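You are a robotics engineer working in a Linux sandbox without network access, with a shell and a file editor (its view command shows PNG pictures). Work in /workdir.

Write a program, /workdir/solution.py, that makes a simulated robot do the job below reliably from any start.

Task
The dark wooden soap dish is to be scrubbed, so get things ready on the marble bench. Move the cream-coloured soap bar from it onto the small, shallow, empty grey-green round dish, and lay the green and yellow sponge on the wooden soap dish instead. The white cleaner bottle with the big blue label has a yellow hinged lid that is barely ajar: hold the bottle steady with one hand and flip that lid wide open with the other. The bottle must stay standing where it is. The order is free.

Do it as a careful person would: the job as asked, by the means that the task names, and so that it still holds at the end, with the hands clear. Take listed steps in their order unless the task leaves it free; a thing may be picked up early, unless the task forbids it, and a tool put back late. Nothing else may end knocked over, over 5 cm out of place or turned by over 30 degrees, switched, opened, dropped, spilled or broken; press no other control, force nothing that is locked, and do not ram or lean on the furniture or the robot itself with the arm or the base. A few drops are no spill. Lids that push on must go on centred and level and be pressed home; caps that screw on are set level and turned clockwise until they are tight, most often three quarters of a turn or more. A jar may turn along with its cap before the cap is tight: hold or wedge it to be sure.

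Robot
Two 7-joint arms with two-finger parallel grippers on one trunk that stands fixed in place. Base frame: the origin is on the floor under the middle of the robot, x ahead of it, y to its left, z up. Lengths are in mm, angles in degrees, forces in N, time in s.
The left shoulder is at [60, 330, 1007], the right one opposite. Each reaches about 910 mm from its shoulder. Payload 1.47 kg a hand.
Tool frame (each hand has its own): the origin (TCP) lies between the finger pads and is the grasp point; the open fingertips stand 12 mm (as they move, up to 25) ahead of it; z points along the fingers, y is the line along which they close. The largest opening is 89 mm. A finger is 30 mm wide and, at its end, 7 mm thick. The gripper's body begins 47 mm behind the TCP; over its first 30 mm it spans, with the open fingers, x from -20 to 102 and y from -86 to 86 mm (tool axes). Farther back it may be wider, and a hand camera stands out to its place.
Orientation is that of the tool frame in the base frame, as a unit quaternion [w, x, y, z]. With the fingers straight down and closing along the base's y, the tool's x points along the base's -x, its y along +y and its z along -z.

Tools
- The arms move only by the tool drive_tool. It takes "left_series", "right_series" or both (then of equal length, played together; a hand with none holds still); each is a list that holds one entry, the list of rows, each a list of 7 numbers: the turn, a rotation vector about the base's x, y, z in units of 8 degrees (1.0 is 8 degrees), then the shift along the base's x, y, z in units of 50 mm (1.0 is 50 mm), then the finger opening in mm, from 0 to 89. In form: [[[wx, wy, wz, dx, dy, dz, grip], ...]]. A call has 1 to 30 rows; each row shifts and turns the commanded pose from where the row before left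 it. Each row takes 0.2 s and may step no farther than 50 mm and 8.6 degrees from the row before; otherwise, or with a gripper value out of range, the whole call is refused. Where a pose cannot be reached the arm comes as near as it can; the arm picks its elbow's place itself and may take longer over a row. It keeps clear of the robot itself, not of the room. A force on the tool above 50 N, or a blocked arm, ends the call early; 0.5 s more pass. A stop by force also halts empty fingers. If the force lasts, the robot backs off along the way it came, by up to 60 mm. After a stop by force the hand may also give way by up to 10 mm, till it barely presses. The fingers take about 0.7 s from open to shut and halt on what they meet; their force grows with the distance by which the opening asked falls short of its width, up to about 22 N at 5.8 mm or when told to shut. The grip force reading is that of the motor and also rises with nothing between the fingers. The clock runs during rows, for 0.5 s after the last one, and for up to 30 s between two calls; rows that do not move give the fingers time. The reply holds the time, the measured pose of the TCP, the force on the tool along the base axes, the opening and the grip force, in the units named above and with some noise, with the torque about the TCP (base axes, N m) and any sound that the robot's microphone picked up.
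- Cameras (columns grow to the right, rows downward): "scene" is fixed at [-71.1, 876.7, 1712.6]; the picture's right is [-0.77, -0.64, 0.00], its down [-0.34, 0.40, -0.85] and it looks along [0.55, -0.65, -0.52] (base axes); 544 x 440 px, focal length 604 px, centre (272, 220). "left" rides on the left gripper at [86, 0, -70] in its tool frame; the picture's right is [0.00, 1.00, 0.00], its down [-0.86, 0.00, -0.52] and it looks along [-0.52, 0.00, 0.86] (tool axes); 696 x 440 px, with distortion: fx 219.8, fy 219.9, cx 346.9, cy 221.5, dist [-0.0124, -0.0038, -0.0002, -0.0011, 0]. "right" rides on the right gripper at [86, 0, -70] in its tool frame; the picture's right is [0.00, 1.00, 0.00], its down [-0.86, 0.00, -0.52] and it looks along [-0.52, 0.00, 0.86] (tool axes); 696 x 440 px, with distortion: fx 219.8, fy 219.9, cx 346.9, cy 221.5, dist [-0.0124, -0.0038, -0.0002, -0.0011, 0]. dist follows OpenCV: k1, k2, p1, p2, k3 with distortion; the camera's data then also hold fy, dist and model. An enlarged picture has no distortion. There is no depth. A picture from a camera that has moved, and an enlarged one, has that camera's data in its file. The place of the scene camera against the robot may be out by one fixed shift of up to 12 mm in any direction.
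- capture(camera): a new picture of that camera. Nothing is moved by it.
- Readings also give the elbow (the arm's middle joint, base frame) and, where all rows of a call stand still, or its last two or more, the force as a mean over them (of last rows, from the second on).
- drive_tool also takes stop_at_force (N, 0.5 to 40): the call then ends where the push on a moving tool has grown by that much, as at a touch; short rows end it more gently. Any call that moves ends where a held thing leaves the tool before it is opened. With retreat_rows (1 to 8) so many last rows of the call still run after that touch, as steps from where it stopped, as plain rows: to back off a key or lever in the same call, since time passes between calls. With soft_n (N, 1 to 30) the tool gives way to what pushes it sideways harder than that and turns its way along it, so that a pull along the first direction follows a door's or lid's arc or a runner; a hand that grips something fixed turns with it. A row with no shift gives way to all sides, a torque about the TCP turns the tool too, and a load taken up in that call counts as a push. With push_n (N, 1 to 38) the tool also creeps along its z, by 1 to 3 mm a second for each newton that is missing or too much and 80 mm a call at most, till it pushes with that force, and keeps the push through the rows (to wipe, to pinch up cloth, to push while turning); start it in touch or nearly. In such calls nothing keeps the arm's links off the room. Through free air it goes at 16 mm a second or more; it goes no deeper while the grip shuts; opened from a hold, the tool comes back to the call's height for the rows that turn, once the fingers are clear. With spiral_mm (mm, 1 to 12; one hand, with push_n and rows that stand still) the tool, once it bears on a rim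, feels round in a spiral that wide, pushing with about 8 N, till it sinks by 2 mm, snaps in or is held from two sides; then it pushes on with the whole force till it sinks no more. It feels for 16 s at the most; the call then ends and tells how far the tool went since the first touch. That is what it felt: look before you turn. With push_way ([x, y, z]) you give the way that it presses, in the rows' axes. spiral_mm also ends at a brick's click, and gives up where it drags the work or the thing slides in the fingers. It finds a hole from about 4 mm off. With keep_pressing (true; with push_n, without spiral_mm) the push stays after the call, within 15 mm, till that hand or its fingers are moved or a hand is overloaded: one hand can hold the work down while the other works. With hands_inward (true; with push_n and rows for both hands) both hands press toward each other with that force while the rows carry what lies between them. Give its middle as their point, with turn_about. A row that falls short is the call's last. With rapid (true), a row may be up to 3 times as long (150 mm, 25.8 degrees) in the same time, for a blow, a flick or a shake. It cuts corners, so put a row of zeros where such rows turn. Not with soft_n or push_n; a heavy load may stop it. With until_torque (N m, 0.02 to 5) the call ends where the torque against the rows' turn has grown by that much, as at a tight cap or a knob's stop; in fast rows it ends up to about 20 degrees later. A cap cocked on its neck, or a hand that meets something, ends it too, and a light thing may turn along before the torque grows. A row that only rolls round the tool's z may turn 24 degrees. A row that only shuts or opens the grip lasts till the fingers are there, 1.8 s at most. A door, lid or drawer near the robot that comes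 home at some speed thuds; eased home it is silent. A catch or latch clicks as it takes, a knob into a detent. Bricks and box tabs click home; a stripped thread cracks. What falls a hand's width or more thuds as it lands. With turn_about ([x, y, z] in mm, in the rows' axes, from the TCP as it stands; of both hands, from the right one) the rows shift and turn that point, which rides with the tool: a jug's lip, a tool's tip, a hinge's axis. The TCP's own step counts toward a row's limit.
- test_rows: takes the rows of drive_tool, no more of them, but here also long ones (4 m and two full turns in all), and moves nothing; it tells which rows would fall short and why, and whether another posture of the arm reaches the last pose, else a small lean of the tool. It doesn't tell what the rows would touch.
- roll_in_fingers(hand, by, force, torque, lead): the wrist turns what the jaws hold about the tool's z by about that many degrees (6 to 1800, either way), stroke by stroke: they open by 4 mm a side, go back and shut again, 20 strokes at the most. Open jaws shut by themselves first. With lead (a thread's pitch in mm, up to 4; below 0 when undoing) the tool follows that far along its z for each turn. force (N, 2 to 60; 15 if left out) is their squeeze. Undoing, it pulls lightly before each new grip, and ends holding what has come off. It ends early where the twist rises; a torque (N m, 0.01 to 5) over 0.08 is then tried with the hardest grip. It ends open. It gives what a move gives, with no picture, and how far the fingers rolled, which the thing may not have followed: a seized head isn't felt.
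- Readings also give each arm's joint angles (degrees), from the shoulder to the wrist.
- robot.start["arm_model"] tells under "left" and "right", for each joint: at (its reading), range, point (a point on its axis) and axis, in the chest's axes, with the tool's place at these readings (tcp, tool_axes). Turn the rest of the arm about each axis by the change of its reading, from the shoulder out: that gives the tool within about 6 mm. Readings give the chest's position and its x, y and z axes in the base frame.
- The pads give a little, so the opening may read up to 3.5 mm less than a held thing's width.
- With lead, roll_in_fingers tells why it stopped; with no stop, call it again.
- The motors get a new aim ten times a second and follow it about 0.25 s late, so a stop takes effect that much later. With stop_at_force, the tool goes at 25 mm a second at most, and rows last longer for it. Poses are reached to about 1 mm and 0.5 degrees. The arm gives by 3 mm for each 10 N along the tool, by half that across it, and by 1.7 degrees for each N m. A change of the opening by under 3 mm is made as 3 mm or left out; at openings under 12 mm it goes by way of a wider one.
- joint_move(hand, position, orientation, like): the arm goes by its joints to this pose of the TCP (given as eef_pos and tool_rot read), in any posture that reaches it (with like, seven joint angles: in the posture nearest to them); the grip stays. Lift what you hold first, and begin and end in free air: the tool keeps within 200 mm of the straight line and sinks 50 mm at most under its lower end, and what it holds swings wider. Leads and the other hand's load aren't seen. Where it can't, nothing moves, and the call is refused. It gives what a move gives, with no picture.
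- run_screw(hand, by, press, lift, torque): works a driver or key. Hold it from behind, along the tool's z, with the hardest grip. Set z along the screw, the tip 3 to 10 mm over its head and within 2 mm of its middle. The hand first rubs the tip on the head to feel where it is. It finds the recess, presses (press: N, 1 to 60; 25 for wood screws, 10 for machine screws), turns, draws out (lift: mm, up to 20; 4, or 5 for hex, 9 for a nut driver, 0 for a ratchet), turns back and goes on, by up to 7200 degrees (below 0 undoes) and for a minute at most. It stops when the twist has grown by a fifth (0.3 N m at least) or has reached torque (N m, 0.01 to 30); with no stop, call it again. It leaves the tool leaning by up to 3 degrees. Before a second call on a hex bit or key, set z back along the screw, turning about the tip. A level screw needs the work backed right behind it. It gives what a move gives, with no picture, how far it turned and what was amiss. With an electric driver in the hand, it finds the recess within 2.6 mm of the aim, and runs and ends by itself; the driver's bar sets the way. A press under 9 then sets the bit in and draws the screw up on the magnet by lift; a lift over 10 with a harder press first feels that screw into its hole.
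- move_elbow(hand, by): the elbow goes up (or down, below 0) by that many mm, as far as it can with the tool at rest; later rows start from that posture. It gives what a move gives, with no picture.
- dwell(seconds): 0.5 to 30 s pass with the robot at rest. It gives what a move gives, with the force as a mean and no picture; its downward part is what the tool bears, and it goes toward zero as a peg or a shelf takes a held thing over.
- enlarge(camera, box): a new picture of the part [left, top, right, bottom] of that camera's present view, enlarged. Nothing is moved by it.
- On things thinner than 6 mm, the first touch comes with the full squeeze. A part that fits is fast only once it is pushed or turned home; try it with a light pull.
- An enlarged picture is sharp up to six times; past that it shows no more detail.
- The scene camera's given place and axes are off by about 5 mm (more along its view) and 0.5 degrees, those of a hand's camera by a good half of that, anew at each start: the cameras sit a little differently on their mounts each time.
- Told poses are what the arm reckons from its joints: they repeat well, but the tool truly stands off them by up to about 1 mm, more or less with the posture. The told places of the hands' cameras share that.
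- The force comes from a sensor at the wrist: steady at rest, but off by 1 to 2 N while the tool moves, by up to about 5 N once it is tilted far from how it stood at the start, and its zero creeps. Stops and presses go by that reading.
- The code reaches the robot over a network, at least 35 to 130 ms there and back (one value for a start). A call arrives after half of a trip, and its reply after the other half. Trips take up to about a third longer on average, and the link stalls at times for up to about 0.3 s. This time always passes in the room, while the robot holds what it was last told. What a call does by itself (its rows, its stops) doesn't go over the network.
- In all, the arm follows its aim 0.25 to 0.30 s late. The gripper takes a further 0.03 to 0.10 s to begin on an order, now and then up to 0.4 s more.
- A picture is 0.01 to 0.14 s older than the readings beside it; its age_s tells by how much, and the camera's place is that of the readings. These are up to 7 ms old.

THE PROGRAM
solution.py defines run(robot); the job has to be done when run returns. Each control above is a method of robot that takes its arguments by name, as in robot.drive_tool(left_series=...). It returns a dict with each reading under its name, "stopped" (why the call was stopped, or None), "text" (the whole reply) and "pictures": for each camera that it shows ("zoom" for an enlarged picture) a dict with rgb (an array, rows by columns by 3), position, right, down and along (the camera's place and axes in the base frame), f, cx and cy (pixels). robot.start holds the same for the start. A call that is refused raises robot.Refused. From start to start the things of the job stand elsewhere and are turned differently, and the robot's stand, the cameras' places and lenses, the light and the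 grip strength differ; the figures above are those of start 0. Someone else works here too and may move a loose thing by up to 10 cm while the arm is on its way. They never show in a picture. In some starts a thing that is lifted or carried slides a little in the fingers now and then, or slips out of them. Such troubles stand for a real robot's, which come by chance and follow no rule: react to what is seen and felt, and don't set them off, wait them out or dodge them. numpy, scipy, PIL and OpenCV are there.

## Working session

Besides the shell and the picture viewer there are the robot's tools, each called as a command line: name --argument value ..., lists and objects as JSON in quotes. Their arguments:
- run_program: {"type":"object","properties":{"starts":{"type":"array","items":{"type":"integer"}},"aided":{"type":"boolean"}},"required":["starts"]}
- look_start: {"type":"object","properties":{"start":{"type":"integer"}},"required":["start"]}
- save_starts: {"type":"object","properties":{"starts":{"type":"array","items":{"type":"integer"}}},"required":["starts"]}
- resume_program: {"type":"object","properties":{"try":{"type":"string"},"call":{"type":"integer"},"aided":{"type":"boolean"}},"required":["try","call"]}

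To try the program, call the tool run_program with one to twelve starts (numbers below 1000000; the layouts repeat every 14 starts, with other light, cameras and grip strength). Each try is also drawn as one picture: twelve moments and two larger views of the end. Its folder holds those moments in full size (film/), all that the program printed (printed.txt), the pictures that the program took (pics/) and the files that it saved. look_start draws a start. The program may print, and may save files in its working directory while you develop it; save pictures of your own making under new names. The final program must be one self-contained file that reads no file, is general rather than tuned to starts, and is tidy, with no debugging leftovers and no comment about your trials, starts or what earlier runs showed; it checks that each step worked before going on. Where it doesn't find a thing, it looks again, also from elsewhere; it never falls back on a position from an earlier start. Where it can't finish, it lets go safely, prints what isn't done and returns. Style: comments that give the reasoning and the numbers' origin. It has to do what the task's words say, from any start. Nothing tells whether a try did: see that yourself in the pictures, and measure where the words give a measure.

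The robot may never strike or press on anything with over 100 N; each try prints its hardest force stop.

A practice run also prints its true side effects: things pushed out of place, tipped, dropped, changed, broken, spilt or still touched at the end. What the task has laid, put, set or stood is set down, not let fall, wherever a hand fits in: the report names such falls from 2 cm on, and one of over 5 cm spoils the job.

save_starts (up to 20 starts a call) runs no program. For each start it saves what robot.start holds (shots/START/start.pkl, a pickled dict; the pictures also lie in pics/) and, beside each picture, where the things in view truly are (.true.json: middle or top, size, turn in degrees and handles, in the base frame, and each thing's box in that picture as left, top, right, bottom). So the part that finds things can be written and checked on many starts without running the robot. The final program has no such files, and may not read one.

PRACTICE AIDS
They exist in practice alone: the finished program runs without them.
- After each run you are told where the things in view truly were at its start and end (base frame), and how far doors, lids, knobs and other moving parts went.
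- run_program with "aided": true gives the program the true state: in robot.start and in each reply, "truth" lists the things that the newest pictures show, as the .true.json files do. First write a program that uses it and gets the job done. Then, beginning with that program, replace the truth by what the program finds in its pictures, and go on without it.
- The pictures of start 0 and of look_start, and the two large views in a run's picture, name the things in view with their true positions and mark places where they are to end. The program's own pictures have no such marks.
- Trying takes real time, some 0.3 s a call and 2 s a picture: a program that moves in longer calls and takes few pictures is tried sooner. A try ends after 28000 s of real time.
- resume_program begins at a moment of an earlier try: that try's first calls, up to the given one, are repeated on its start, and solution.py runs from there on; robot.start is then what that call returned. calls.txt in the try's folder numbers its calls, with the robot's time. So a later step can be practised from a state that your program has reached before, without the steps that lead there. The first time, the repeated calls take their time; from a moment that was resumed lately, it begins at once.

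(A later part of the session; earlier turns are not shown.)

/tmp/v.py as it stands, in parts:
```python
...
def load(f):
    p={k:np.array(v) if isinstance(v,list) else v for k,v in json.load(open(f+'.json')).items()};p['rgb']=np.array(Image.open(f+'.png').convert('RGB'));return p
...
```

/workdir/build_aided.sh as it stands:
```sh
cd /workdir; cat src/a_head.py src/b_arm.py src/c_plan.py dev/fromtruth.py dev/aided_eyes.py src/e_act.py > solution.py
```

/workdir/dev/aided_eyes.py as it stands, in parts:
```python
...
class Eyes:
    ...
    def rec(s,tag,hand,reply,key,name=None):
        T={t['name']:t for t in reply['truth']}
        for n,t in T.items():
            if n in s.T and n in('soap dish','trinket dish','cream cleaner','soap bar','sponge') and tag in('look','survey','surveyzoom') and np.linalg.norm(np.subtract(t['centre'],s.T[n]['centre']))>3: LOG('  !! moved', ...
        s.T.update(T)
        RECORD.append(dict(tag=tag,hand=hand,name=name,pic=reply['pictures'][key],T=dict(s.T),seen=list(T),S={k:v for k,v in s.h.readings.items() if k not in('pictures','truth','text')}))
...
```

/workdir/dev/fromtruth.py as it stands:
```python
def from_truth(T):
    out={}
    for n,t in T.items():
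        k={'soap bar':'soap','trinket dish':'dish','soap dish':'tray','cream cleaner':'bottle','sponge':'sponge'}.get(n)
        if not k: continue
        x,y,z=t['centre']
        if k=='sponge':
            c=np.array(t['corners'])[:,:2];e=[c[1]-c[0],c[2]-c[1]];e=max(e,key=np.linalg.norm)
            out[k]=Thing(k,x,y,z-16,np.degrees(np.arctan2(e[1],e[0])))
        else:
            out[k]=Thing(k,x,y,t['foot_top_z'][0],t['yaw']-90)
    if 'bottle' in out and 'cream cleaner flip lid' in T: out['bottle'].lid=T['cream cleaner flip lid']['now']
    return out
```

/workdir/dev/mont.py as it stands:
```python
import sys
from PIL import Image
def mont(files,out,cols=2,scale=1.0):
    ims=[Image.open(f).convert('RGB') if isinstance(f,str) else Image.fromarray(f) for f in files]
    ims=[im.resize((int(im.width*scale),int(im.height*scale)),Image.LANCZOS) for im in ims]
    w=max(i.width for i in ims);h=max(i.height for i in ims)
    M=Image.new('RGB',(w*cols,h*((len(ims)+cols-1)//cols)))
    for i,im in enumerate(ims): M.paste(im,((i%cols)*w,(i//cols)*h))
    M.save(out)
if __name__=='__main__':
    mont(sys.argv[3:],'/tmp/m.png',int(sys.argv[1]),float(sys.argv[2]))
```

```bash
cd /workdir && sed -i "s/t\['centre'\],reply\['t'\])/t['centre'],s.h.readings['t'])/" dev/aided_eyes.py && sh build_aided.sh; grep -h -E "held|down" runs/013_start*/log.txt | cut -c1-150
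```

```text
  held soap(630 -201 884 y-90) in tool [ 2.9 -0.7 14. ] 0 68.0
  held soap(718 -213 883 y-125) in tool [ 2.  -0.5 13.4] 1 68.0
  held soap(759 -220 884 y-142) in tool [ 2.3 -0.  13.2] 0 68.0
down True [ 1.2 -0.6  1. ] [-0.1, 0.0, -1.6] 68.0
  held soap(680 -200 885 y-90) in tool [-5.  -0.5 13.7] 0 68.0
  held soap(772 -253 881 y-134) in tool [-5.7  0.4 17.1] 2 68.0
  held soap(817 -279 876 y-156) in tool [-6.9  0.1 20. ] 3 68.0
down True [-0.1  0.   8.5] [-0.4, 0.0, -1.2] 68.0
  held soap(630 -251 882 y-90) in tool [-6.5 -0.1 16.3] 1 68.1
  held soap(731 -294 881 y-114) in tool [-6.2  0.3 16.5] 1 68.1
  held soap(782 -318 881 y-126) in tool [-6.8  0.  16.3] 1 68.1
down True [ 0.9 -0.8  3.8] [-0.5, -0.1, -1.5] 68.1
  held soap(630 -199 884 y-90) in tool [-1.1 -0.3 13.7] 0 68.1
  held soap(717 -213 883 y-125) in tool [-1.7  0.5 13.2] 1 68.1
  held soap(761 -219 884 y-142) in tool [-1.5 -0.3 13.1] 1 68.1
down True [0.1 0.1 0.8] [-0.9, -0.2, -1.3] 68.1
  held soap(631 -200 884 y-90) in tool [ 5.  -0.2 14. ] 0 68.0
  held soap(757 -249 885 y-134) in tool [ 4.2 -0.5 14.1] 0 68.0
  held soap(820 -275 884 y-156) in tool [ 4.4 -0.4 13.6] 0 68.0
down True [0.6 0.8 0. ] [0.2, -0.1, -1.5] 68.0
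  held soap(629 0 885 y-90) in tool [ 5.   0.4 14.1] 0 67.9
  held soap(729 -54 885 y-125) in tool [ 5.4  0.5 13.6] 0 67.9
  held soap(779 -79 884 y-142) in tool [ 5.   0.9 13.8] 1 67.9
down True [0.3 0.4 0.4] [-0.1, -0.1, -1.1] 67.9
  held soap(630 -201 884 y-90) in tool [-2.8  0.1 13.4] 0 68.1
  held soap(718 -240 878 y-122) in tool [-2.8  0.8 18.5] 2 68.1
  held soap(762 -262 877 y-138) in tool [-3.3  0.5 18.8] 2 68.1
down True [ 0.6 -0.1  7.4] [0.3, -0.6, -1.8] 68.1
```

run_program --starts '[0]' --aided true

```text
start 0: the program ran to its end; ended at 218 s after 148 calls; force stops 0; side effects: none; picture: runs/014_start0/film.png
truly, at the start (base frame, mm): soap bar middle [630.0, -200.0, 862.0], turned 0.0 degrees; trinket dish middle [760.0, -220.0, 850.0], turned 0.0 degrees; sponge middle [652.0, 312.0, 856.0]; soap dish middle [630.0, -200.0, 845.0], turned 0.0 degrees; cream cleaner middle [665.0, 6.0, 943.0], turned -136.0 degrees; cream cleaner flip lid middle [667.0, 4.0, 1057.0], turned to 20.0 degrees (shut 0.0, open 150.0)
truly, at the end (base frame, mm): soap bar middle [761.0, -221.0, 877.0], turned -52.0 degrees; trinket dish middle [760.0, -220.0, 850.0], turned 0.0 degrees; sponge middle [631.0, -199.0, 861.0]; soap dish middle [630.0, -200.0, 845.0], turned 0.0 degrees; cream cleaner middle [665.0, 6.0, 943.0], turned -136.0 degrees; cream cleaner flip lid middle [693.0, -23.0, 1054.0], turned to 150.0 degrees (shut 0.0, open 150.0)
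truly, parts that move: cream cleaner flip lid turns from 0 (shut) to 150 (open) degrees: 20 at the start, 19.9 to 150 on the way, 150 at the end; brush button slides from 0 (shut) to 2 (open) mm: -0 at the start, -0 to -0 on the way, -0 at the end; dial turns from 0 (shut) to 355 (open) degrees: 0 at the start, 0 to 0 on the way, 0 at the end; top middle drawer slides from 0 (shut) to 380 (open) mm: 0 at the start, 0 to 0 on the way, 0 at the end; top right drawer slides from 0 (shut) to 380 (open) mm: 0 at the start, 0 to 0 on the way, 0 at the end; lighter trigger slides from 0 (shut) to 5 (open) mm: -0 at the start, -0 to -0 on the way, -0 at the end; top left drawer slides from 0 (shut) to 380 (open) mm: 0 at the start, 0 to 0 on the way, 0 at the end; second middle drawer slides from 0 (shut) to 380 (open) mm: 0 at the start, 0 to 0 on the way, 0 at the end
```

```bash
cd /workdir && grep -v -E "^transit|^undone" runs/014_start0/log.txt | cut -c1-170
```

```text
plan soap right 0.6 soap(760 -220 860 y-142) az 90 pitch 80 cam [ 0.  -1.  -0.2]
gripped 68.0 21.6 [0.2, 0.0, 0.6]
  held soap(630 -200 885 y-90) in tool [ 2.5  0.2 13.2] 0 68.0
  held soap(717 -213 883 y-125) in tool [ 2.1 -0.4 13.7] 1 68.0
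  held soap(760 -221 883 y-142) in tool [ 2.6 -0.8 13.4] 1 68.0
down True [ 0.4 -0.5  0.6] [-0.2, 0.0, -1.7] 68.0
  !! moved soap bar [760.0, -221.0, 901.0] [761.0, -221.0, 877.0] 44.3
plan sponge left 0.4 sponge(603 185 840 y-121) az 56 pitch 90 cam [-0.6 -0.8 -0. ]
gripped 46.9 7.0 [0.0, 0.0, 3.0]
  held sponge(652 313 862 y-124) in tool [-0.5  0.6 21.8]  46.2
  held sponge(619 227 864 y-122) in tool [ 0.   0.5 21.5]  46.2
  held sponge(604 185 864 y-121) in tool [-0.8  0.  21.4]  46.2
down True [ 0.5 -0.5  4.1] [0.3, 0.2, 1.7] 46.9
  !! moved sponge [604.0, 185.0, 880.0] [602.0, 185.0, 856.0] 102.3
plan sponge right 2.9 sponge(630 -200 845 y-90) az 59 pitch 40 cam [0.3 0.6 0.8]
gripped 47.9 6.4 [-1.0, -0.9, 3.5]
  held sponge(604 186 864 y-120) in tool [-17.2   0.8  17.3]  45.9
  held sponge(549 -43 865 y-103) in tool [-17.7   0.4  17.5]  45.9
  held sponge(632 -197 866 y-90) in tool [-16.6   1.1  17.3]  45.9
down True [0.6 0.7 3.6] [-0.2, -0.2, 2.6] 46.2
  !! moved sponge [632.0, -197.0, 882.0] [631.0, -199.0, 861.0] 148.4
hold left 2.7 az -90 pitch -0 cam [0. 0. 1.] [ 0. 12. 90.] flip az -165 pitch 31 cam [ 0.2 -1.   0.1]
held 45.2 21.4 [-0.6, 0.2, 0.0]
flip (34, 16) None [-0.2, 0.2, -0.1] bottle(665 6 840 y-226 lid21)
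flip (31, 60) None [-0.2, 0.2, -0.2] bottle(665 6 840 y-226 lid63)
flip (31, 100) None [-0.1, 0.3, -0.2] bottle(665 6 840 y-226 lid106)
flip (31, 130) None [-0.4, 0.2, -0.1] bottle(665 6 840 y-226 lid139)
flip (31, 137) None [0.0, 0.1, -0.3] bottle(665 6 840 y-226 lid149)
flip (31, 143) None [-0.5, 1.3, 1.6] bottle(665 6 840 y-226 lid150)
lid bottle(665 6 840 y-226 lid150)
```

run_program --starts '[1,3,4,5,6,7,8,9,10,11,12,13]' --aided true

```text
start 1: the program ran to its end; ended at 168 s after 98 calls; force stops 0; side effects: sponge tipped; sponge on the floor; sponge is still touched; sponge was dropped, not set down; picture: runs/015_start1/film.png
truly, at the start (base frame, mm): soap bar middle [680.0, -200.0, 862.0], turned 0.0 degrees; trinket dish middle [817.0, -279.0, 850.0], turned -10.0 degrees; sponge middle [671.0, 310.0, 856.0]; soap dish middle [680.0, -200.0, 845.0], turned 0.0 degrees; cream cleaner middle [702.0, 47.0, 943.0], turned -85.0 degrees; cream cleaner flip lid middle [704.0, 47.0, 1057.0], turned to 20.0 degrees (shut 0.0, open 150.0)
truly, at the end (base frame, mm): soap bar middle [817.0, -279.0, 877.0], turned -66.0 degrees; trinket dish middle [817.0, -279.0, 850.0], turned -10.0 degrees; sponge middle [267.0, 62.0, 41.0]; soap dish middle [680.0, -200.0, 845.0], turned 0.0 degrees; cream cleaner middle [702.0, 47.0, 943.0], turned -85.0 degrees; cream cleaner flip lid middle [704.0, 47.0, 1057.0], turned to 20.0 degrees (shut 0.0, open 150.0)
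truly, parts that move: cream cleaner flip lid turns from 0 (shut) to 150 (open) degrees: 20 at the start, 20 to 20 on the way, 20 at the end; brush button slides from 0 (shut) to 2 (open) mm: -0 at the start, -0 to -0 on the way, -0 at the end; dial turns from 0 (shut) to 355 (open) degrees: 0 at the start, 0 to 0 on the way, 0 at the end; top middle drawer slides from 0 (shut) to 380 (open) mm: 0 at the start, 0 to 0 on the way, -0 at the end; top right drawer slides from 0 (shut) to 380 (open) mm: 0 at the start, 0 to 0 on the way, 0 at the end; lighter trigger slides from 0 (shut) to 5 (open) mm: -0 at the start, -0 to -0 on the way, -0 at the end; top left drawer slides from 0 (shut) to 380 (open) mm: 0 at the start, 0 to 0 on the way, 0 at the end; second middle drawer slides from 0 (shut) to 380 (open) mm: 0 at the start, 0 to 0 on the way, 0 at the end
Starting the step again: the sponge has been moved
Starting the step again: no way to move the sponge
Starting the step again: no way to move the sponge
Starting the step again: no way to move the sponge
Starting the step again: no way to move the sponge
Starting the step again: no way to move the sponge
Starting the step again: no way to move the sponge
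Starting the step again: no way to move the sponge

start 3: the program ran to its end; ended at 211 s after 152 calls; force stops 0; side effects: none; picture: runs/015_start3/film.png
truly, at the start (base frame, mm): soap bar middle [630.0, -250.0, 862.0], turned 0.0 degrees; trinket dish middle [782.0, -317.0, 850.0], turned 29.0 degrees; sponge middle [641.0, 232.0, 856.0]; soap dish middle [630.0, -250.0, 845.0], turned 0.0 degrees; cream cleaner middle [626.0, -2.0, 943.0], turned 42.0 degrees; cream cleaner flip lid middle [625.0, 0.0, 1057.0], turned to 20.0 degrees (shut 0.0, open 150.0)
truly, at the end (base frame, mm): soap bar middle [782.0, -317.0, 877.0], turned -36.0 degrees; trinket dish middle [782.0, -317.0, 850.0], turned 29.0 degrees; sponge middle [630.0, -249.0, 861.0]; soap dish middle [630.0, -250.0, 845.0], turned 0.0 degrees; cream cleaner middle [626.0, -2.0, 943.0], turned 43.0 degrees; cream cleaner flip lid middle [599.0, 27.0, 1054.0], turned to 150.0 degrees (shut 0.0, open 150.0)
truly, parts that move: cream cleaner flip lid turns from 0 (shut) to 150 (open) degrees: 20 at the start, 19.9 to 150 on the way, 150 at the end; brush button slides from 0 (shut) to 2 (open) mm: -0 at the start, -0 to -0 on the way, -0 at the end; dial turns from 0 (shut) to 355 (open) degrees: 0 at the start, 0 to 0 on the way, 0 at the end; top middle drawer slides from 0 (shut) to 380 (open) mm: 0 at the start, 0 to 0 on the way, 0 at the end; top right drawer slides from 0 (shut) to 380 (open) mm: 0 at the start, 0 to 0 on the way, 0 at the end; steamer switch slides from 0 (shut) to 12 (open) mm: 0 at the start, 0 to 0 on the way, 0 at the end; lighter trigger slides from 0 (shut) to 5 (open) mm: -0 at the start, -0 to -0 on the way, -0 at the end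; top left drawer slides from 0 (shut) to 380 (open) mm: 0 at the start, 0 to 0 on the way, 0 at the end

start 4: the program ran to its end; ended at 206 s after 143 calls; force stops 0; side effects: none; picture: runs/015_start4/film.png
truly, at the start (base frame, mm): soap bar middle [630.0, -200.0, 862.0], turned 0.0 degrees; trinket dish middle [760.0, -220.0, 850.0], turned 0.0 degrees; sponge middle [799.0, 246.0, 856.0]; soap dish middle [630.0, -200.0, 845.0], turned 0.0 degrees; cream cleaner middle [568.0, 111.0, 943.0], turned -9.0 degrees; cream cleaner flip lid middle [568.0, 113.0, 1057.0], turned to 20.0 degrees (shut 0.0, open 150.0)
truly, at the end (base frame, mm): soap bar middle [760.0, -221.0, 877.0], turned -52.0 degrees; trinket dish middle [760.0, -220.0, 850.0], turned 0.0 degrees; sponge middle [630.0, -200.0, 861.0]; soap dish middle [630.0, -200.0, 845.0], turned 0.0 degrees; cream cleaner middle [568.0, 111.0, 943.0], turned -9.0 degrees; cream cleaner flip lid middle [574.0, 150.0, 1054.0], turned to 148.1 degrees (shut 0.0, open 150.0)
truly, parts that move: cream cleaner flip lid turns from 0 (shut) to 150 (open) degrees: 20 at the start, 19.9 to 148.1 on the way, 148.1 at the end; brush button slides from 0 (shut) to 2 (open) mm: -0 at the start, -0 to -0 on the way, -0 at the end; dial turns from 0 (shut) to 355 (open) degrees: 0 at the start, 0 to 0 on the way, 0 at the end; top middle drawer slides from 0 (shut) to 380 (open) mm: 0 at the start, 0 to 0 on the way, 0 at the end; top right drawer slides from 0 (shut) to 380 (open) mm: 0 at the start, 0 to 0 on the way, 0 at the end; lighter trigger slides from 0 (shut) to 5 (open) mm: -0 at the start, -0 to -0 on the way, -0 at the end; top left drawer slides from 0 (shut)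 to 380 (open) mm: 0 at the start, 0 to 0 on the way, 0 at the end

start 5: the program ran to its end; ended at 171 s after 122 calls; force stops 0; side effects: none; picture: runs/015_start5/film.png
truly, at the start (base frame, mm): soap bar middle [630.0, -200.0, 862.0], turned 0.0 degrees; trinket dish middle [819.0, -274.0, 850.0], turned 119.0 degrees; sponge middle [598.0, 82.0, 856.0]; soap dish middle [630.0, -200.0, 845.0], turned 0.0 degrees; cream cleaner middle [695.0, -80.0, 943.0], turned 71.0 degrees; cream cleaner flip lid middle [693.0, -79.0, 1057.0], turned to 20.0 degrees (shut 0.0, open 150.0)
truly, at the end (base frame, mm): soap bar middle [819.0, -274.0, 877.0], turned -66.0 degrees; trinket dish middle [819.0, -274.0, 850.0], turned 119.0 degrees; sponge middle [630.0, -199.0, 861.0]; soap dish middle [630.0, -200.0, 845.0], turned 0.0 degrees; cream cleaner middle [695.0, -80.0, 943.0], turned 71.0 degrees; cream cleaner flip lid middle [658.0, -67.0, 1054.0], turned to 150.0 degrees (shut 0.0, open 150.0)
truly, parts that move: cream cleaner flip lid turns from 0 (shut) to 150 (open) degrees: 20 at the start, 19.9 to 150 on the way, 150 at the end; dial turns from 0 (shut) to 355 (open) degrees: 0 at the start, 0 to 0 on the way, 0 at the end; brush button slides from 0 (shut) to 2 (open) mm: -0 at the start, -0 to -0 on the way, -0 at the end; top middle drawer slides from 0 (shut) to 380 (open) mm: 0 at the start, 0 to 0 on the way, 0 at the end; top right drawer slides from 0 (shut) to 380 (open) mm: 0 at the start, 0 to 0 on the way, 0 at the end; steamer switch slides from 0 (shut) to 12 (open) mm: 0 at the start, 0 to 0 on the way, 0 at the end; top left drawer slides from 0 (shut) to 380 (open) mm: 0 at the start, 0 to 0 on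 the way, 0 at the end; lighter trigger slides from 0 (shut) to 5 (open) mm: -0 at the start, -0 to -0 on the way, -0 at the end

start 6: the program ran to its end; ended at 166 s after 122 calls; force stops 0; side effects: none; picture: runs/015_start6/film.png
truly, at the start (base frame, mm): soap bar middle [630.0, 0.0, 862.0], turned 0.0 degrees; trinket dish middle [779.0, -80.0, 850.0], turned 175.0 degrees; sponge middle [600.0, 246.0, 856.0]; soap dish middle [630.0, 0.0, 845.0], turned 0.0 degrees; cream cleaner middle [680.0, 149.0, 943.0], turned -83.0 degrees; cream cleaner flip lid middle [682.0, 149.0, 1057.0], turned to 20.0 degrees (shut 0.0, open 150.0)
truly, at the end (base frame, mm): soap bar middle [779.0, -79.0, 877.0], turned -52.0 degrees; trinket dish middle [779.0, -80.0, 850.0], turned 175.0 degrees; sponge middle [630.0, 0.0, 861.0]; soap dish middle [630.0, 0.0, 845.0], turned 0.0 degrees; cream cleaner middle [680.0, 149.0, 943.0], turned -83.0 degrees; cream cleaner flip lid middle [719.0, 154.0, 1054.0], turned to 150.0 degrees (shut 0.0, open 150.0)
truly, parts that move: cream cleaner flip lid turns from 0 (shut) to 150 (open) degrees: 20 at the start, 19.9 to 150 on the way, 150 at the end; dial turns from 0 (shut) to 355 (open) degrees: 0 at the start, 0 to 0 on the way, 0 at the end; brush button slides from 0 (shut) to 2 (open) mm: -0 at the start, -0 to -0 on the way, -0 at the end; top right drawer slides from 0 (shut) to 380 (open) mm: 0 at the start, 0 to 0 on the way, 0 at the end; top middle drawer slides from 0 (shut) to 380 (open) mm: 0 at the start, 0 to 0 on the way, 0 at the end; steamer switch slides from 0 (shut) to 12 (open) mm: 0 at the start, 0 to 0 on the way, 0 at the end; second middle drawer slides from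 0 (shut) to 380 (open) mm: 0 at the start, 0 to 0 on the way, 0 at the end; lighter trigger slides from 0 (shut) to 5 (open) mm: -0 at the start, -0 to -0 on the way, -0 at the end

start 7: the program ran to its end; ended at 166 s after 122 calls; force stops 0; side effects: none; picture: runs/015_start7/film.png
truly, at the start (base frame, mm): soap bar middle [630.0, -200.0, 862.0], turned 0.0 degrees; trinket dish middle [761.0, -261.0, 850.0], turned 84.0 degrees; sponge middle [584.0, 247.0, 856.0]; soap dish middle [630.0, -200.0, 845.0], turned 0.0 degrees; cream cleaner middle [771.0, 13.0, 943.0], turned -64.0 degrees; cream cleaner flip lid middle [773.0, 14.0, 1057.0], turned to 20.0 degrees (shut 0.0, open 150.0)
truly, at the end (base frame, mm): soap bar middle [762.0, -261.0, 877.0], turned -49.0 degrees; trinket dish middle [761.0, -261.0, 850.0], turned 84.0 degrees; sponge middle [628.0, -201.0, 863.0]; soap dish middle [630.0, -200.0, 845.0], turned 0.0 degrees; cream cleaner middle [771.0, 13.0, 943.0], turned -64.0 degrees; cream cleaner flip lid middle [806.0, 30.0, 1054.0], turned to 150.0 degrees (shut 0.0, open 150.0)
truly, parts that move: cream cleaner flip lid turns from 0 (shut) to 150 (open) degrees: 20 at the start, 19.9 to 150 on the way, 150 at the end; dial turns from 0 (shut) to 355 (open) degrees: 0 at the start, 0 to 0 on the way, 0 at the end; brush button slides from 0 (shut) to 2 (open) mm: -0 at the start, -0 to -0 on the way, -0 at the end; top middle drawer slides from 0 (shut) to 380 (open) mm: 0 at the start, 0 to 0 on the way, 0 at the end; top right drawer slides from 0 (shut) to 380 (open) mm: 0 at the start, 0 to 0 on the way, 0 at the end; top left drawer slides from 0 (shut) to 380 (open) mm: 0 at the start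, 0 to 0 on the way, 0 at the end; lighter trigger slides from 0 (shut) to 5 (open) mm: -0 at the start, -0 to -0 on the way, -0 at the end

start 8: the program ran to its end; ended at 209 s after 150 calls; force stops 0; side effects: none; picture: runs/015_start8/film.png
truly, at the start (base frame, mm): soap bar middle [630.0, -200.0, 862.0], turned 0.0 degrees; trinket dish middle [786.0, -260.0, 850.0], turned 41.0 degrees; sponge middle [605.0, 267.0, 856.0]; soap dish middle [630.0, -200.0, 845.0], turned 0.0 degrees; cream cleaner middle [625.0, 16.0, 943.0], turned -58.0 degrees; cream cleaner flip lid middle [627.0, 17.0, 1057.0], turned to 20.0 degrees (shut 0.0, open 150.0)
truly, at the end (base frame, mm): soap bar middle [787.0, -260.0, 877.0], turned -45.0 degrees; trinket dish middle [786.0, -260.0, 850.0], turned 41.0 degrees; sponge middle [630.0, -200.0, 861.0]; soap dish middle [630.0, -200.0, 845.0], turned 0.0 degrees; cream cleaner middle [625.0, 16.0, 943.0], turned -59.0 degrees; cream cleaner flip lid middle [659.0, 37.0, 1054.0], turned to 149.9 degrees (shut 0.0, open 150.0)
truly, parts that move: cream cleaner flip lid turns from 0 (shut) to 150 (open) degrees: 20 at the start, 19.9 to 149.9 on the way, 149.9 at the end; dial turns from 0 (shut) to 355 (open) degrees: 0 at the start, 0 to 0 on the way, 0 at the end; brush button slides from 0 (shut) to 2 (open) mm: -0 at the start, -0 to -0 on the way, -0 at the end; top middle drawer slides from 0 (shut) to 380 (open) mm: 0 at the start, 0 to 0 on the way, 0 at the end; top right drawer slides from 0 (shut) to 380 (open) mm: 0 at the start, 0 to 0 on the way, 0 at the end; lighter trigger slides from 0 (shut) to 5 (open) mm: -0 at the start, -0 to -0 on the way, -0 at the end; top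 left drawer slides from 0 (shut) to 380 (open) mm: 0 at the start, 0 to 0 on the way, 0 at the end

start 9: the program ran to its end; ended at 218 s after 147 calls; force stops 0; side effects: none; picture: runs/015_start9/film.png
truly, at the start (base frame, mm): soap bar middle [630.0, -150.0, 862.0], turned 0.0 degrees; trinket dish middle [807.0, -216.0, 850.0], turned -103.0 degrees; sponge middle [692.0, 352.0, 856.0]; soap dish middle [630.0, -150.0, 845.0], turned 0.0 degrees; cream cleaner middle [641.0, 188.0, 943.0], turned -31.0 degrees; cream cleaner flip lid middle [642.0, 190.0, 1057.0], turned to 20.0 degrees (shut 0.0, open 150.0)
truly, at the end (base frame, mm): soap bar middle [806.0, -217.0, 877.0], turned -58.0 degrees; trinket dish middle [807.0, -216.0, 850.0], turned -103.0 degrees; sponge middle [630.0, -149.0, 861.0]; soap dish middle [630.0, -150.0, 845.0], turned 0.0 degrees; cream cleaner middle [641.0, 188.0, 943.0], turned -31.0 degrees; cream cleaner flip lid middle [662.0, 222.0, 1054.0], turned to 150.0 degrees (shut 0.0, open 150.0)
truly, parts that move: cream cleaner flip lid turns from 0 (shut) to 150 (open) degrees: 20 at the start, 19.9 to 150 on the way, 150 at the end; dial turns from 0 (shut) to 355 (open) degrees: 0 at the start, 0 to 0 on the way, 0 at the end; brush button slides from 0 (shut) to 2 (open) mm: -0 at the start, -0 to -0 on the way, -0 at the end; top middle drawer slides from 0 (shut) to 380 (open) mm: 0 at the start, 0 to 0 on the way, 0 at the end; top right drawer slides from 0 (shut) to 380 (open) mm: 0 at the start, 0 to 0 on the way, 0 at the end; lighter trigger slides from 0 (shut) to 5 (open) mm: -0 at the start, -0 to -0 on the way, -0 at the end; top left drawer slides from 0 (shut) to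 380 (open) mm: 0 at the start, 0 to 0 on the way, 0 at the end; second middle drawer slides from 0 (shut) to 380 (open) mm: 0 at the start, 0 to 0 on the way, 0 at the end

start 10: the program ran to its end; ended at 192 s after 143 calls; force stops 0; side effects: none; picture: runs/015_start10/film.png
truly, at the start (base frame, mm): soap bar middle [680.0, -250.0, 862.0], turned 0.0 degrees; trinket dish middle [810.0, -270.0, 850.0], turned 0.0 degrees; sponge middle [635.0, 58.0, 856.0]; soap dish middle [680.0, -250.0, 845.0], turned 0.0 degrees; cream cleaner middle [661.0, -122.0, 943.0], turned -150.0 degrees; cream cleaner flip lid middle [662.0, -124.0, 1057.0], turned to 20.0 degrees (shut 0.0, open 150.0)
truly, at the end (base frame, mm): soap bar middle [810.0, -270.0, 877.0], turned -59.0 degrees; trinket dish middle [810.0, -270.0, 850.0], turned 0.0 degrees; sponge middle [680.0, -249.0, 861.0]; soap dish middle [680.0, -250.0, 845.0], turned 0.0 degrees; cream cleaner middle [661.0, -122.0, 943.0], turned -150.0 degrees; cream cleaner flip lid middle [681.0, -156.0, 1054.0], turned to 150.0 degrees (shut 0.0, open 150.0)
truly, parts that move: cream cleaner flip lid turns from 0 (shut) to 150 (open) degrees: 20 at the start, 19.9 to 150 on the way, 150 at the end; dial turns from 0 (shut) to 355 (open) degrees: 0 at the start, 0 to 0 on the way, 0 at the end; brush button slides from 0 (shut) to 2 (open) mm: -0 at the start, -0 to -0 on the way, -0 at the end; top middle drawer slides from 0 (shut) to 380 (open) mm: 0 at the start, 0 to 0 on the way, 0 at the end; top right drawer slides from 0 (shut) to 380 (open) mm: 0 at the start, 0 to 0 on the way, 0 at the end; lighter trigger slides from 0 (shut) to 5 (open) mm: -0 at the start,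 -0 to -0 on the way, -0 at the end; top left drawer slides from 0 (shut) to 380 (open) mm: 0 at the start, 0 to 0 on the way, 0 at the end; second middle drawer slides from 0 (shut) to 380 (open) mm: 0 at the start, 0 to 0 on the way, 0 at the end

start 11: the program ran to its end; ended at 178 s after 124 calls; force stops 0; side effects: none; picture: runs/015_start11/film.png
truly, at the start (base frame, mm): soap bar middle [630.0, -200.0, 862.0], turned 0.0 degrees; trinket dish middle [822.0, -271.0, 850.0], turned -101.0 degrees; sponge middle [674.0, 55.0, 856.0]; soap dish middle [630.0, -200.0, 845.0], turned 0.0 degrees; cream cleaner middle [691.0, -73.0, 943.0], turned 62.0 degrees; cream cleaner flip lid middle [689.0, -72.0, 1057.0], turned to 20.0 degrees (shut 0.0, open 150.0)
truly, at the end (base frame, mm): soap bar middle [824.0, -273.0, 877.0], turned -73.0 degrees; trinket dish middle [822.0, -271.0, 850.0], turned -101.0 degrees; sponge middle [630.0, -200.0, 861.0]; soap dish middle [630.0, -200.0, 845.0], turned 0.0 degrees; cream cleaner middle [692.0, -73.0, 943.0], turned 62.0 degrees; cream cleaner flip lid middle [657.0, -55.0, 1054.0], turned to 150.0 degrees (shut 0.0, open 150.0)
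truly, parts that move: cream cleaner flip lid turns from 0 (shut) to 150 (open) degrees: 20 at the start, 19.9 to 150 on the way, 150 at the end; brush button slides from 0 (shut) to 2 (open) mm: -0 at the start, -0 to -0 on the way, -0 at the end; dial turns from 0 (shut) to 355 (open) degrees: 0 at the start, 0 to 0 on the way, 0 at the end; top middle drawer slides from 0 (shut) to 380 (open) mm: 0 at the start, 0 to 0 on the way, 0 at the end; top right drawer slides from 0 (shut) to 380 (open) mm: 0 at the start, 0 to 0 on the way, 0 at the end; steamer switch slides from 0 (shut) to 12 (open) mm: 0 at the start, 0 to 0 on the way, 0 at the end; second middle drawer slides from 0 (shut) to 380 (open) mm: 0 at the start, 0 to 0 on the way, 0 at the end

start 12: the program ran to its end; ended at 183 s after 143 calls; force stops 0; side effects: none; picture: runs/015_start12/film.png
truly, at the start (base frame, mm): soap bar middle [680.0, -200.0, 862.0], turned 0.0 degrees; trinket dish middle [828.0, -280.0, 850.0], turned -12.0 degrees; sponge middle [732.0, 320.0, 856.0]; soap dish middle [680.0, -200.0, 845.0], turned 0.0 degrees; cream cleaner middle [676.0, 87.0, 943.0], turned -82.0 degrees; cream cleaner flip lid middle [678.0, 87.0, 1057.0], turned to 20.0 degrees (shut 0.0, open 150.0)
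truly, at the end (base frame, mm): soap bar middle [828.0, -281.0, 877.0], turned -49.0 degrees; trinket dish middle [828.0, -280.0, 850.0], turned -12.0 degrees; sponge middle [680.0, -200.0, 861.0]; soap dish middle [680.0, -200.0, 845.0], turned 0.0 degrees; cream cleaner middle [676.0, 87.0, 943.0], turned -82.0 degrees; cream cleaner flip lid middle [715.0, 93.0, 1054.0], turned to 150.0 degrees (shut 0.0, open 150.0)
truly, parts that move: cream cleaner flip lid turns from 0 (shut) to 150 (open) degrees: 20 at the start, 19.9 to 150 on the way, 150 at the end; brush button slides from 0 (shut) to 2 (open) mm: -0 at the start, -0 to -0 on the way, -0 at the end; dial turns from 0 (shut) to 355 (open) degrees: 0 at the start, 0 to 0 on the way, 0 at the end; top middle drawer slides from 0 (shut) to 380 (open) mm: 0 at the start, 0 to 0 on the way, 0 at the end; top right drawer slides from 0 (shut) to 380 (open) mm: 0 at the start, 0 to 0 on the way, 0 at the end; steamer switch slides from 0 (shut) to 12 (open) mm: 0 at the start, 0 to 0 on the way, 0 at the end; lighter trigger slides from 0 (shut) to 5 (open) mm: -0 at the start, -0 to -0 on the way, -0 at the end; top left drawer slides from 0 (shut) to 380 (open) mm: 0 at the start, 0 to 0 on the way, 0 at the end

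start 13: the program ran to its end; ended at 162 s after 120 calls; force stops 0; side effects: none; picture: runs/015_start13/film.png
truly, at the start (base frame, mm): soap bar middle [630.0, -200.0, 862.0], turned 0.0 degrees; trinket dish middle [789.0, -261.0, 850.0], turned 160.0 degrees; sponge middle [727.0, 89.0, 856.0]; soap dish middle [630.0, -200.0, 845.0], turned 0.0 degrees; cream cleaner middle [571.0, 54.0, 943.0], turned 169.0 degrees; cream cleaner flip lid middle [571.0, 52.0, 1057.0], turned to 20.0 degrees (shut 0.0, open 150.0)
truly, at the end (base frame, mm): soap bar middle [789.0, -261.0, 877.0], turned -47.0 degrees; trinket dish middle [789.0, -261.0, 850.0], turned 160.0 degrees; sponge middle [629.0, -200.0, 861.0]; soap dish middle [630.0, -200.0, 845.0], turned 0.0 degrees; cream cleaner middle [571.0, 54.0, 943.0], turned 169.0 degrees; cream cleaner flip lid middle [564.0, 16.0, 1054.0], turned to 148.0 degrees (shut 0.0, open 150.0)
truly, parts that move: cream cleaner flip lid turns from 0 (shut) to 150 (open) degrees: 20 at the start, 19.9 to 148 on the way, 148 at the end; brush button slides from 0 (shut) to 2 (open) mm: -0 at the start, -0 to -0 on the way, -0 at the end; dial turns from 0 (shut) to 355 (open) degrees: 0 at the start, 0 to 0 on the way, 0 at the end; top middle drawer slides from 0 (shut) to 380 (open) mm: 0 at the start, 0 to 0 on the way, 0 at the end; top right drawer slides from 0 (shut) to 380 (open) mm: 0 at the start, 0 to 0 on the way, 0 at the end
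```

```bash
cd /workdir && for s in 1 3 4 5 6 7 8 9 10 11 12 13; do echo == $s; grep -E "^plan|RETRY|^hold|refused|strayed|moved (soap dish|trinket|cream)" runs/015_start$s/log.txt | cut -c1-170; done
```

```text
== 1
plan soap right 0.8 soap(817 -279 860 y-156) az 90 pitch 70 cam [-0.   0.9  0.3]
plan sponge left 1.2 sponge(567 54 840 y14) az -25 pitch 60 cam [-0.8  0.4 -0.5]
RETRY 83.0 the sponge has been moved
RETRY 93.8 no way to move the sponge
RETRY 93.8 no way to move the sponge
RETRY 93.8 no way to move the sponge
RETRY 93.8 no way to move the sponge
RETRY 93.8 no way to move the sponge
RETRY 93.8 no way to move the sponge
RETRY 93.8 no way to move the sponge
== 3
plan soap right 0.7 soap(782 -317 860 y-126) az 90 pitch 70 cam [-0.   0.9  0.3]
plan sponge left 0.4 sponge(584 174 840 y-126) az 125 pitch 90 cam [-0.6  0.8  0. ]
plan sponge right 8.0 sponge(630 -250 845 y-90) az 54 pitch 60 cam [-0.5 -0.7 -0.5]
hold left 2.8 az 90 pitch -0 cam [-0. -0.  1.] [ -0. -12.  90.] flip az 150 pitch 28 cam [-0.4 -0.9 -0.2]
== 4
plan soap right 0.6 soap(760 -220 860 y-142) az 90 pitch 80 cam [-0.   1.   0.2]
plan sponge left 3.8 sponge(684 -7 840 y-133) az 37 pitch 70 cam [0.8 0.6 0.3]
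plan sponge right 0.9 sponge(630 -200 845 y-90) az 48 pitch 80 cam [0.7 0.7 0.2]
hold left 2.7 az 90 pitch 15 cam [ 0.  -0.3 -1. ] [ -0.  -19.5 125. ] flip az 180 pitch 32 cam [0. 1. 0.]
== 5
plan soap right 0.9 soap(819 -274 860 y-156) az 90 pitch 70 cam [ 0.  -0.9 -0.3]
plan sponge right 2.0 sponge(630 -200 845 y90) az -20 pitch 60 cam [ 0.8 -0.3  0.5]
hold right 5.1 az 90 pitch -0 cam [-0. -0.  1.] [ -0. -12. 125.] flip az -75 pitch -0 cam [0.8 0.2 0.5]
== 6
plan soap right 0.7 soap(779 -80 860 y-142) az 90 pitch 70 cam [ 0.  -0.9 -0.3]
plan sponge left 3.3 sponge(630 0 845 y-90) az -87 pitch 90 cam [ 0. -1.  0.]
hold left 2.7 az 90 pitch -0 cam [-0. -0.  1.] [ -0. -12.  90.] flip az -135 pitch 23 cam [-0.6  0.8 -0.3]
== 7
plan soap right 0.6 soap(761 -261 860 y-138) az 90 pitch 80 cam [-0.   1.   0.2]
plan sponge left 2.6 sponge(630 -200 845 y-90) az -16 pitch 60 cam [ 0.8 -0.2  0.5]
hold left 3.4 az 90 pitch -0 cam [-0. -0.  1.] [ -0. -12.  90.] flip az 165 pitch 31 cam [0.2 1.  0.1]
== 8
plan soap right 0.7 soap(786 -260 860 y-134) az 90 pitch 70 cam [-0.   0.9  0.3]
plan sponge left 0.5 sponge(575 185 840 y-188) az 91 pitch 90 cam [-0.  1.  0.]
plan sponge right 8.4 sponge(630 -200 845 y90) az -8 pitch 50 cam [ 0.8 -0.1  0.6]
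hold left 2.7 az 90 pitch 15 cam [ 0.  -0.3 -1. ] [ -0.  -19.5 125. ] flip az -135 pitch 23 cam [-0.6  0.8 -0.3]
== 9
plan soap right 0.8 soap(807 -216 860 y-148) az 90 pitch 70 cam [-0.   0.9  0.3]
plan sponge left 5.4 sponge(580 54 840 y94) az -10 pitch 70 cam [ 0.9 -0.2  0.3]
plan sponge right 0.6 sponge(630 -150 845 y-90) az 95 pitch 90 cam [ 0.1 -1.  -0. ]
hold left 3.0 az 90 pitch -0 cam [-0. -0.  1.] [ -0. -12.  90.] flip az 150 pitch 28 cam [0.4 0.9 0.2]
== 10
plan soap right 0.7 soap(810 -270 860 y-149) az 90 pitch 70 cam [ 0.  -0.9 -0.3]
plan sponge left 0.3 sponge(600 50 840 y-131) az 118 pitch 90 cam [-0.5  0.9  0. ]
plan sponge right 3.8 sponge(680 -250 845 y-90) az 49 pitch 60 cam [-0.6 -0.6 -0.5]
hold left 2.7 az -90 pitch 15 cam [-0.   0.3 -1. ] [  0.   19.5 125. ] flip az -165 pitch 31 cam [ 0.2 -1.   0.1]
== 11
plan soap right 0.9 soap(822 -271 860 y-163) az 90 pitch 70 cam [ 0.  -0.9 -0.3]
plan sponge right 6.0 sponge(630 -200 845 y-90) az 21 pitch 40 cam [0.6 0.2 0.8]
hold right 5.2 az 90 pitch -0 cam [-0. -0.  1.] [ -0. -12. 125.] flip az -60 pitch -0 cam [0.8 0.4 0.4]
== 12
plan soap right 0.8 soap(828 -280 860 y-139) az 90 pitch 60 cam [ 0.  -0.9 -0.5]
plan sponge left 1.8 sponge(580 -38 840 y-134) az -55 pitch 90 cam [ 0.6 -0.8  0. ]
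plan sponge right 0.7 sponge(680 -200 845 y-90) az -135 pitch 90 cam [-0.7 -0.7  0. ]
hold right 2.7 az -90 pitch 15 cam [-0.   0.3 -1. ] [  0.   19.5 125. ] flip az 180 pitch 32 cam [0. 1. 0.]
== 13
plan soap right 0.7 soap(789 -261 860 y-137) az 90 pitch 70 cam [-0.   0.9  0.3]
plan sponge right 4.7 sponge(630 -200 845 y-90) az 71 pitch 50 cam [0.2 0.7 0.6]
hold right 2.6 az -90 pitch 15 cam [-0.   0.3 -1. ] [  0.   19.5 125. ] flip az 180 pitch 32 cam [-0. -1. -0.]
```

```bash
cd /workdir && for s in 1 3 4 5 6 7 8 9 10 11 12 13; do echo == $s; grep -E "!! moved" runs/015_start$s/log.txt | cut -c1-120 | tr '\n' ';' | sed 's/  !! moved//g; s/\.0//g'; echo; grep -E "held s" runs/015_start$s/log.txt | sed 's/.*in tool//' | tr '\n' ';'; echo; done; ls runs/015_start1/film; python dev/mont.py 2 1.0 $(ls runs/015_start1/film/* | sed -n '6,7p')
```

```text
== 1
 soap bar [816, -279, 898] [817, -279, 877] 43.1; sponge [569, 54, 880] [267, 62, 41] 83;
 [-5.7 -0.1 13.9] 0 68.0; [-7.2 -0.2 18.3] 2 68.0; [-6.7 -0.1 17.1] 2 68.0; [12.1 -0.1 23.5]  46.0; [12.3 -0.7 23.6]  46.0; [11.4 -0.3 24.3]  46.0;
== 3
 soap bar [782, -318, 896] [782, -317, 877] 42.9; sponge [585, 174, 880] [585, 174, 856] 90; sponge [630, -248, 881] [630, -249, 861] 141.4;
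 [-6.6  0.3 19. ] 2 68.1; [-6.8  0.5 19. ] 2 68.1; [-7.2  0.1 19.1] 2 68.1; [ 1.1  0.4 23. ]  46.2; [ 0.9  0.3 21.9]  46.2; [ 0.1  0.4 22.2]  46.2; [11.9 -0.3 22.6]  45.9; [11.4 -0.6 23.2]  45.9; [11.4 -0.1 22.7]  45.9;
== 4
 soap bar [759, -220, 901] [760, -221, 877] 44.9; sponge [684, -6, 880] [684, -7, 856] 98.8; sponge [630, -199, 879] [630, -200, 861] 138.5;
 [-2.5  0.3 13.6] 0 68.1; [-2.2 -0.1 13.9] 0 68.1; [-3.1 -0.1 14. ] 0 68.1; [-8.4 -0.9 24.7]  46.0; [-7.8 -0.4 24.6]  46.0; [-7.6 -0.9 24.1]  46.0; [-2.4 -0.3 24.4]  46.0; [-3.3  0.1 24.4]  46.0; [-3.1  0.1 25.2]  46.0;
== 5
 soap bar [819, -274, 903] [819, -274, 877] 45.5; sponge [630, -199, 879] [630, -199, 861] 89.6;
 [ 5.3  0.1 14.4] 0 68.0; [ 4.3 -0.6 13.5] 0 68.0; [ 4.8 -0.1 13.3] 1 68.0; [-11.9   0.   24.5]  46.4; [-12.6   0.2  23.9]  46.4; [-12.7   0.2  23.7]  46.4;
== 6
 soap bar [778, -81, 901] [779, -79, 877] 45.8; sponge [630, -1, 881] [630, 0, 861] 85.8;
 [ 5.7 -0.1 13.9] 0 67.9; [ 6.   0.4 13.5] 1 67.9; [ 6.   0.2 14. ] 1 67.9; [-0.3  0.1 20.7]  47.2; [ 0.1  0.6 21.5]  47.2; [ 0.2 -0.3 20.7]  47.2;
== 7
 soap bar [762, -261, 901] [762, -261, 877] 48.3; sponge [629, -202, 881] [628, -201, 863] 86.3;
 [-2.1 -0.  12.9] 0 68.1; [-1.9  0.4 13.2] 1 68.1; [-1.1  0.2 13.7] 0 68.1; [-11.6   1.1  23.4]  46.7; [-10.6   1.5  23. ]  46.7; [-10.8   0.7  23.6]  46.7;
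== 8
 soap bar [786, -259, 902] [787, -260, 877] 45.6; sponge [575, 185, 881] [576, 185, 856] 91.1; sponge [630, -198, 880] [630, -200, 861] 133.4;
 [-4.8  0.4 15. ] 0 68.0; [-4.8 -0.2 15. ] 0 68.0; [-4.5  0.2 14.6] 0 68.0; [ 0.6 -0.  21.1]  47.2; [ 0.1  0.5 21.6]  47.2; [ 0.6  0.4 20.9]  47.2; [-14.8  -0.6  21.7]  46.0; [-14.7  -0.5  21.9]  46.0; [-15.    0.2  21.2]  46.0;
== 9
 soap bar [805, -215, 902] [806, -217, 877] 44.6; sponge [580, 56, 880] [579, 55, 856] 103.5; sponge [629, -149, 880] [630, -149, 861] 142.8;
 [-5.1 -1.  14.2] 0 67.9; [-6.7 -1.6 13.6] 0 67.9; [-6.6 -1.2 13.6] 0 67.9; [-7.3 -1.  24.8]  46.8; [-7.1  0.4 24.8]  46.8; [-7. -0. 25.]  46.8; [-0.5  1.5 22.5]  46.8; [-0.2  0.8 22.8]  46.8; [-0.6  1.1 21.8]  46.8;
== 10
 soap bar [809, -270, 899] [810, -270, 877] 42.3; sponge [600, 50, 880] [600, 50, 856] 89.3; sponge [680, -249, 879] [680, -249, 861] 129.4;
 [ 5.6  0.1 13.7] 0 68.1; [ 5.   0.8 13.5] 1 68.1; [ 6.4 -0.2 16.8] 2 68.1; [-0.1 -0.3 21.5]  47.1; [-0.4  0.2 21.2]  47.1; [-0.1 -0.1 21.5]  47.1; [11.7  0.5 24.5]  46.0; [12.9  0.1 24.8]  46.0; [12.7 -0.4 24.4]  46.0;
== 11
 soap bar [824, -272, 899] [824, -273, 877] 44.3; sponge [630, -198, 881] [630, -200, 861] 102.2;
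 [ 6.5  0.6 17. ] 1 68.0; [ 6.2 -1.  17.4] 1 68.0; [ 5.  -1.9 17.7] 1 68.0; [-17.3   1.   17.4]  46.9; [-17.6  -0.4  18. ]  46.9; [-17.4  -0.3  17.9]  46.9;
== 12
 soap bar [827, -280, 901] [828, -281, 877] 40.5; sponge [579, -37, 882] [579, -37, 856] 85.7; sponge [679, -201, 879] [680, -200, 861] 124.5;
 [ 8.2  0.2 14.4] 0 68.0; [ 8.8  0.4 14.4] 0 68.0; [ 8.7  0.2 14. ] 1 68.0; [-0.4  0.1 20.8]  47.2; [ 0.2  0.5 20.4]  47.2; [-0.1  0.4 20.2]  47.2; [-0.1  0.  21.1]  47.5; [-0.1  0.7 21.9]  47.5; [ 0.3 -0.1 21.7]  47.5;
== 13
 soap bar [789, -261, 902] [789, -261, 877] 44; sponge [629, -198, 881] [629, -200, 861] 95.6;
 [-4.9 -0.7 14.3] 0 68.0; [-5.   0.1 15. ] 0 68.0; [-4.9  0.5 14.4] 0 68.0; [-15.5  -0.3  20.8]  46.3; [-14.5  -0.5  21. ]  46.3; [-15.   -0.4  20.5]  46.3;
00_0s.png
01_12s.png
02_26s.png
03_40s.png
04_50s.png
05_61s.png
06_74s.png
07_85s.png
08_109s.png
09_132s.png
10_157s.png
11_168s.png
```

View /workdir/runs/015_start1/film.png

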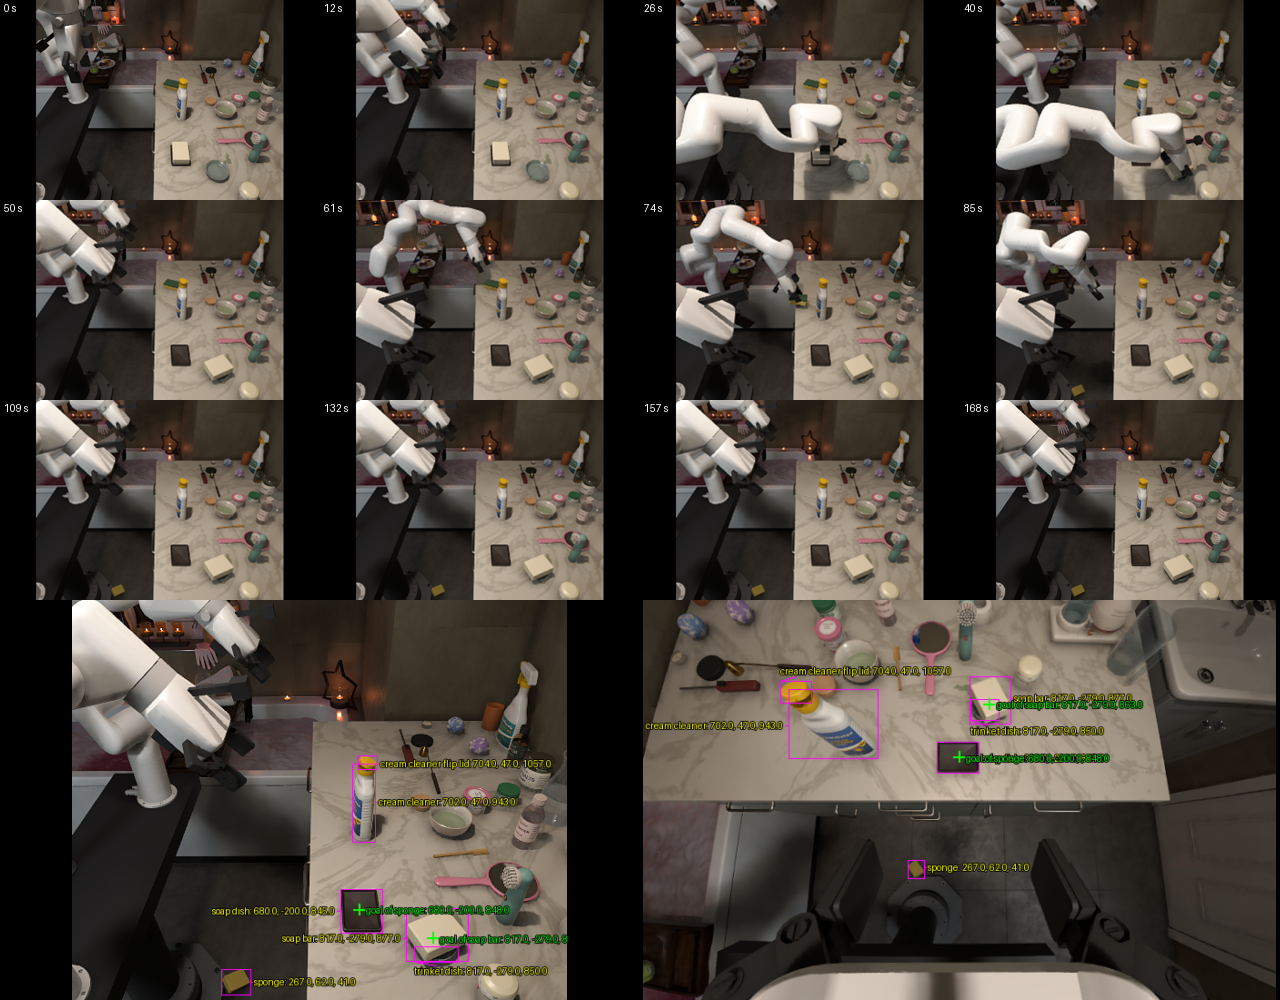

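```bash
cd /workdir && cat > dev/showlooks.py <<'E'
import pickle,sys,cv2,numpy as np
sys.path.insert(0,'/workdir')
from dev.mont import mont
R=pickle.load(open(sys.argv[1]+'/looks.pkl','rb'))
ims=[]
for i,r in enumerate(R):
    if eval(sys.argv[2]):
        im=r['pic']['rgb'].copy(); cv2.putText(im,'%d %s %s %s'%(i,r['tag'],r['hand'],r['name']),(5,30),0,1,(255,0,0),2); ims.append(im)
print(len(ims)); mont(ims[:int(sys.argv[5]) if len(sys.argv)>5 else 30],'/tmp/m.png',int(sys.argv[3]),float(sys.argv[4]))
E
python dev/showlooks.py runs/015_start5 "r['tag'] not in ('survey','surveyzoom')" 5 0.42
```

```text
27
```

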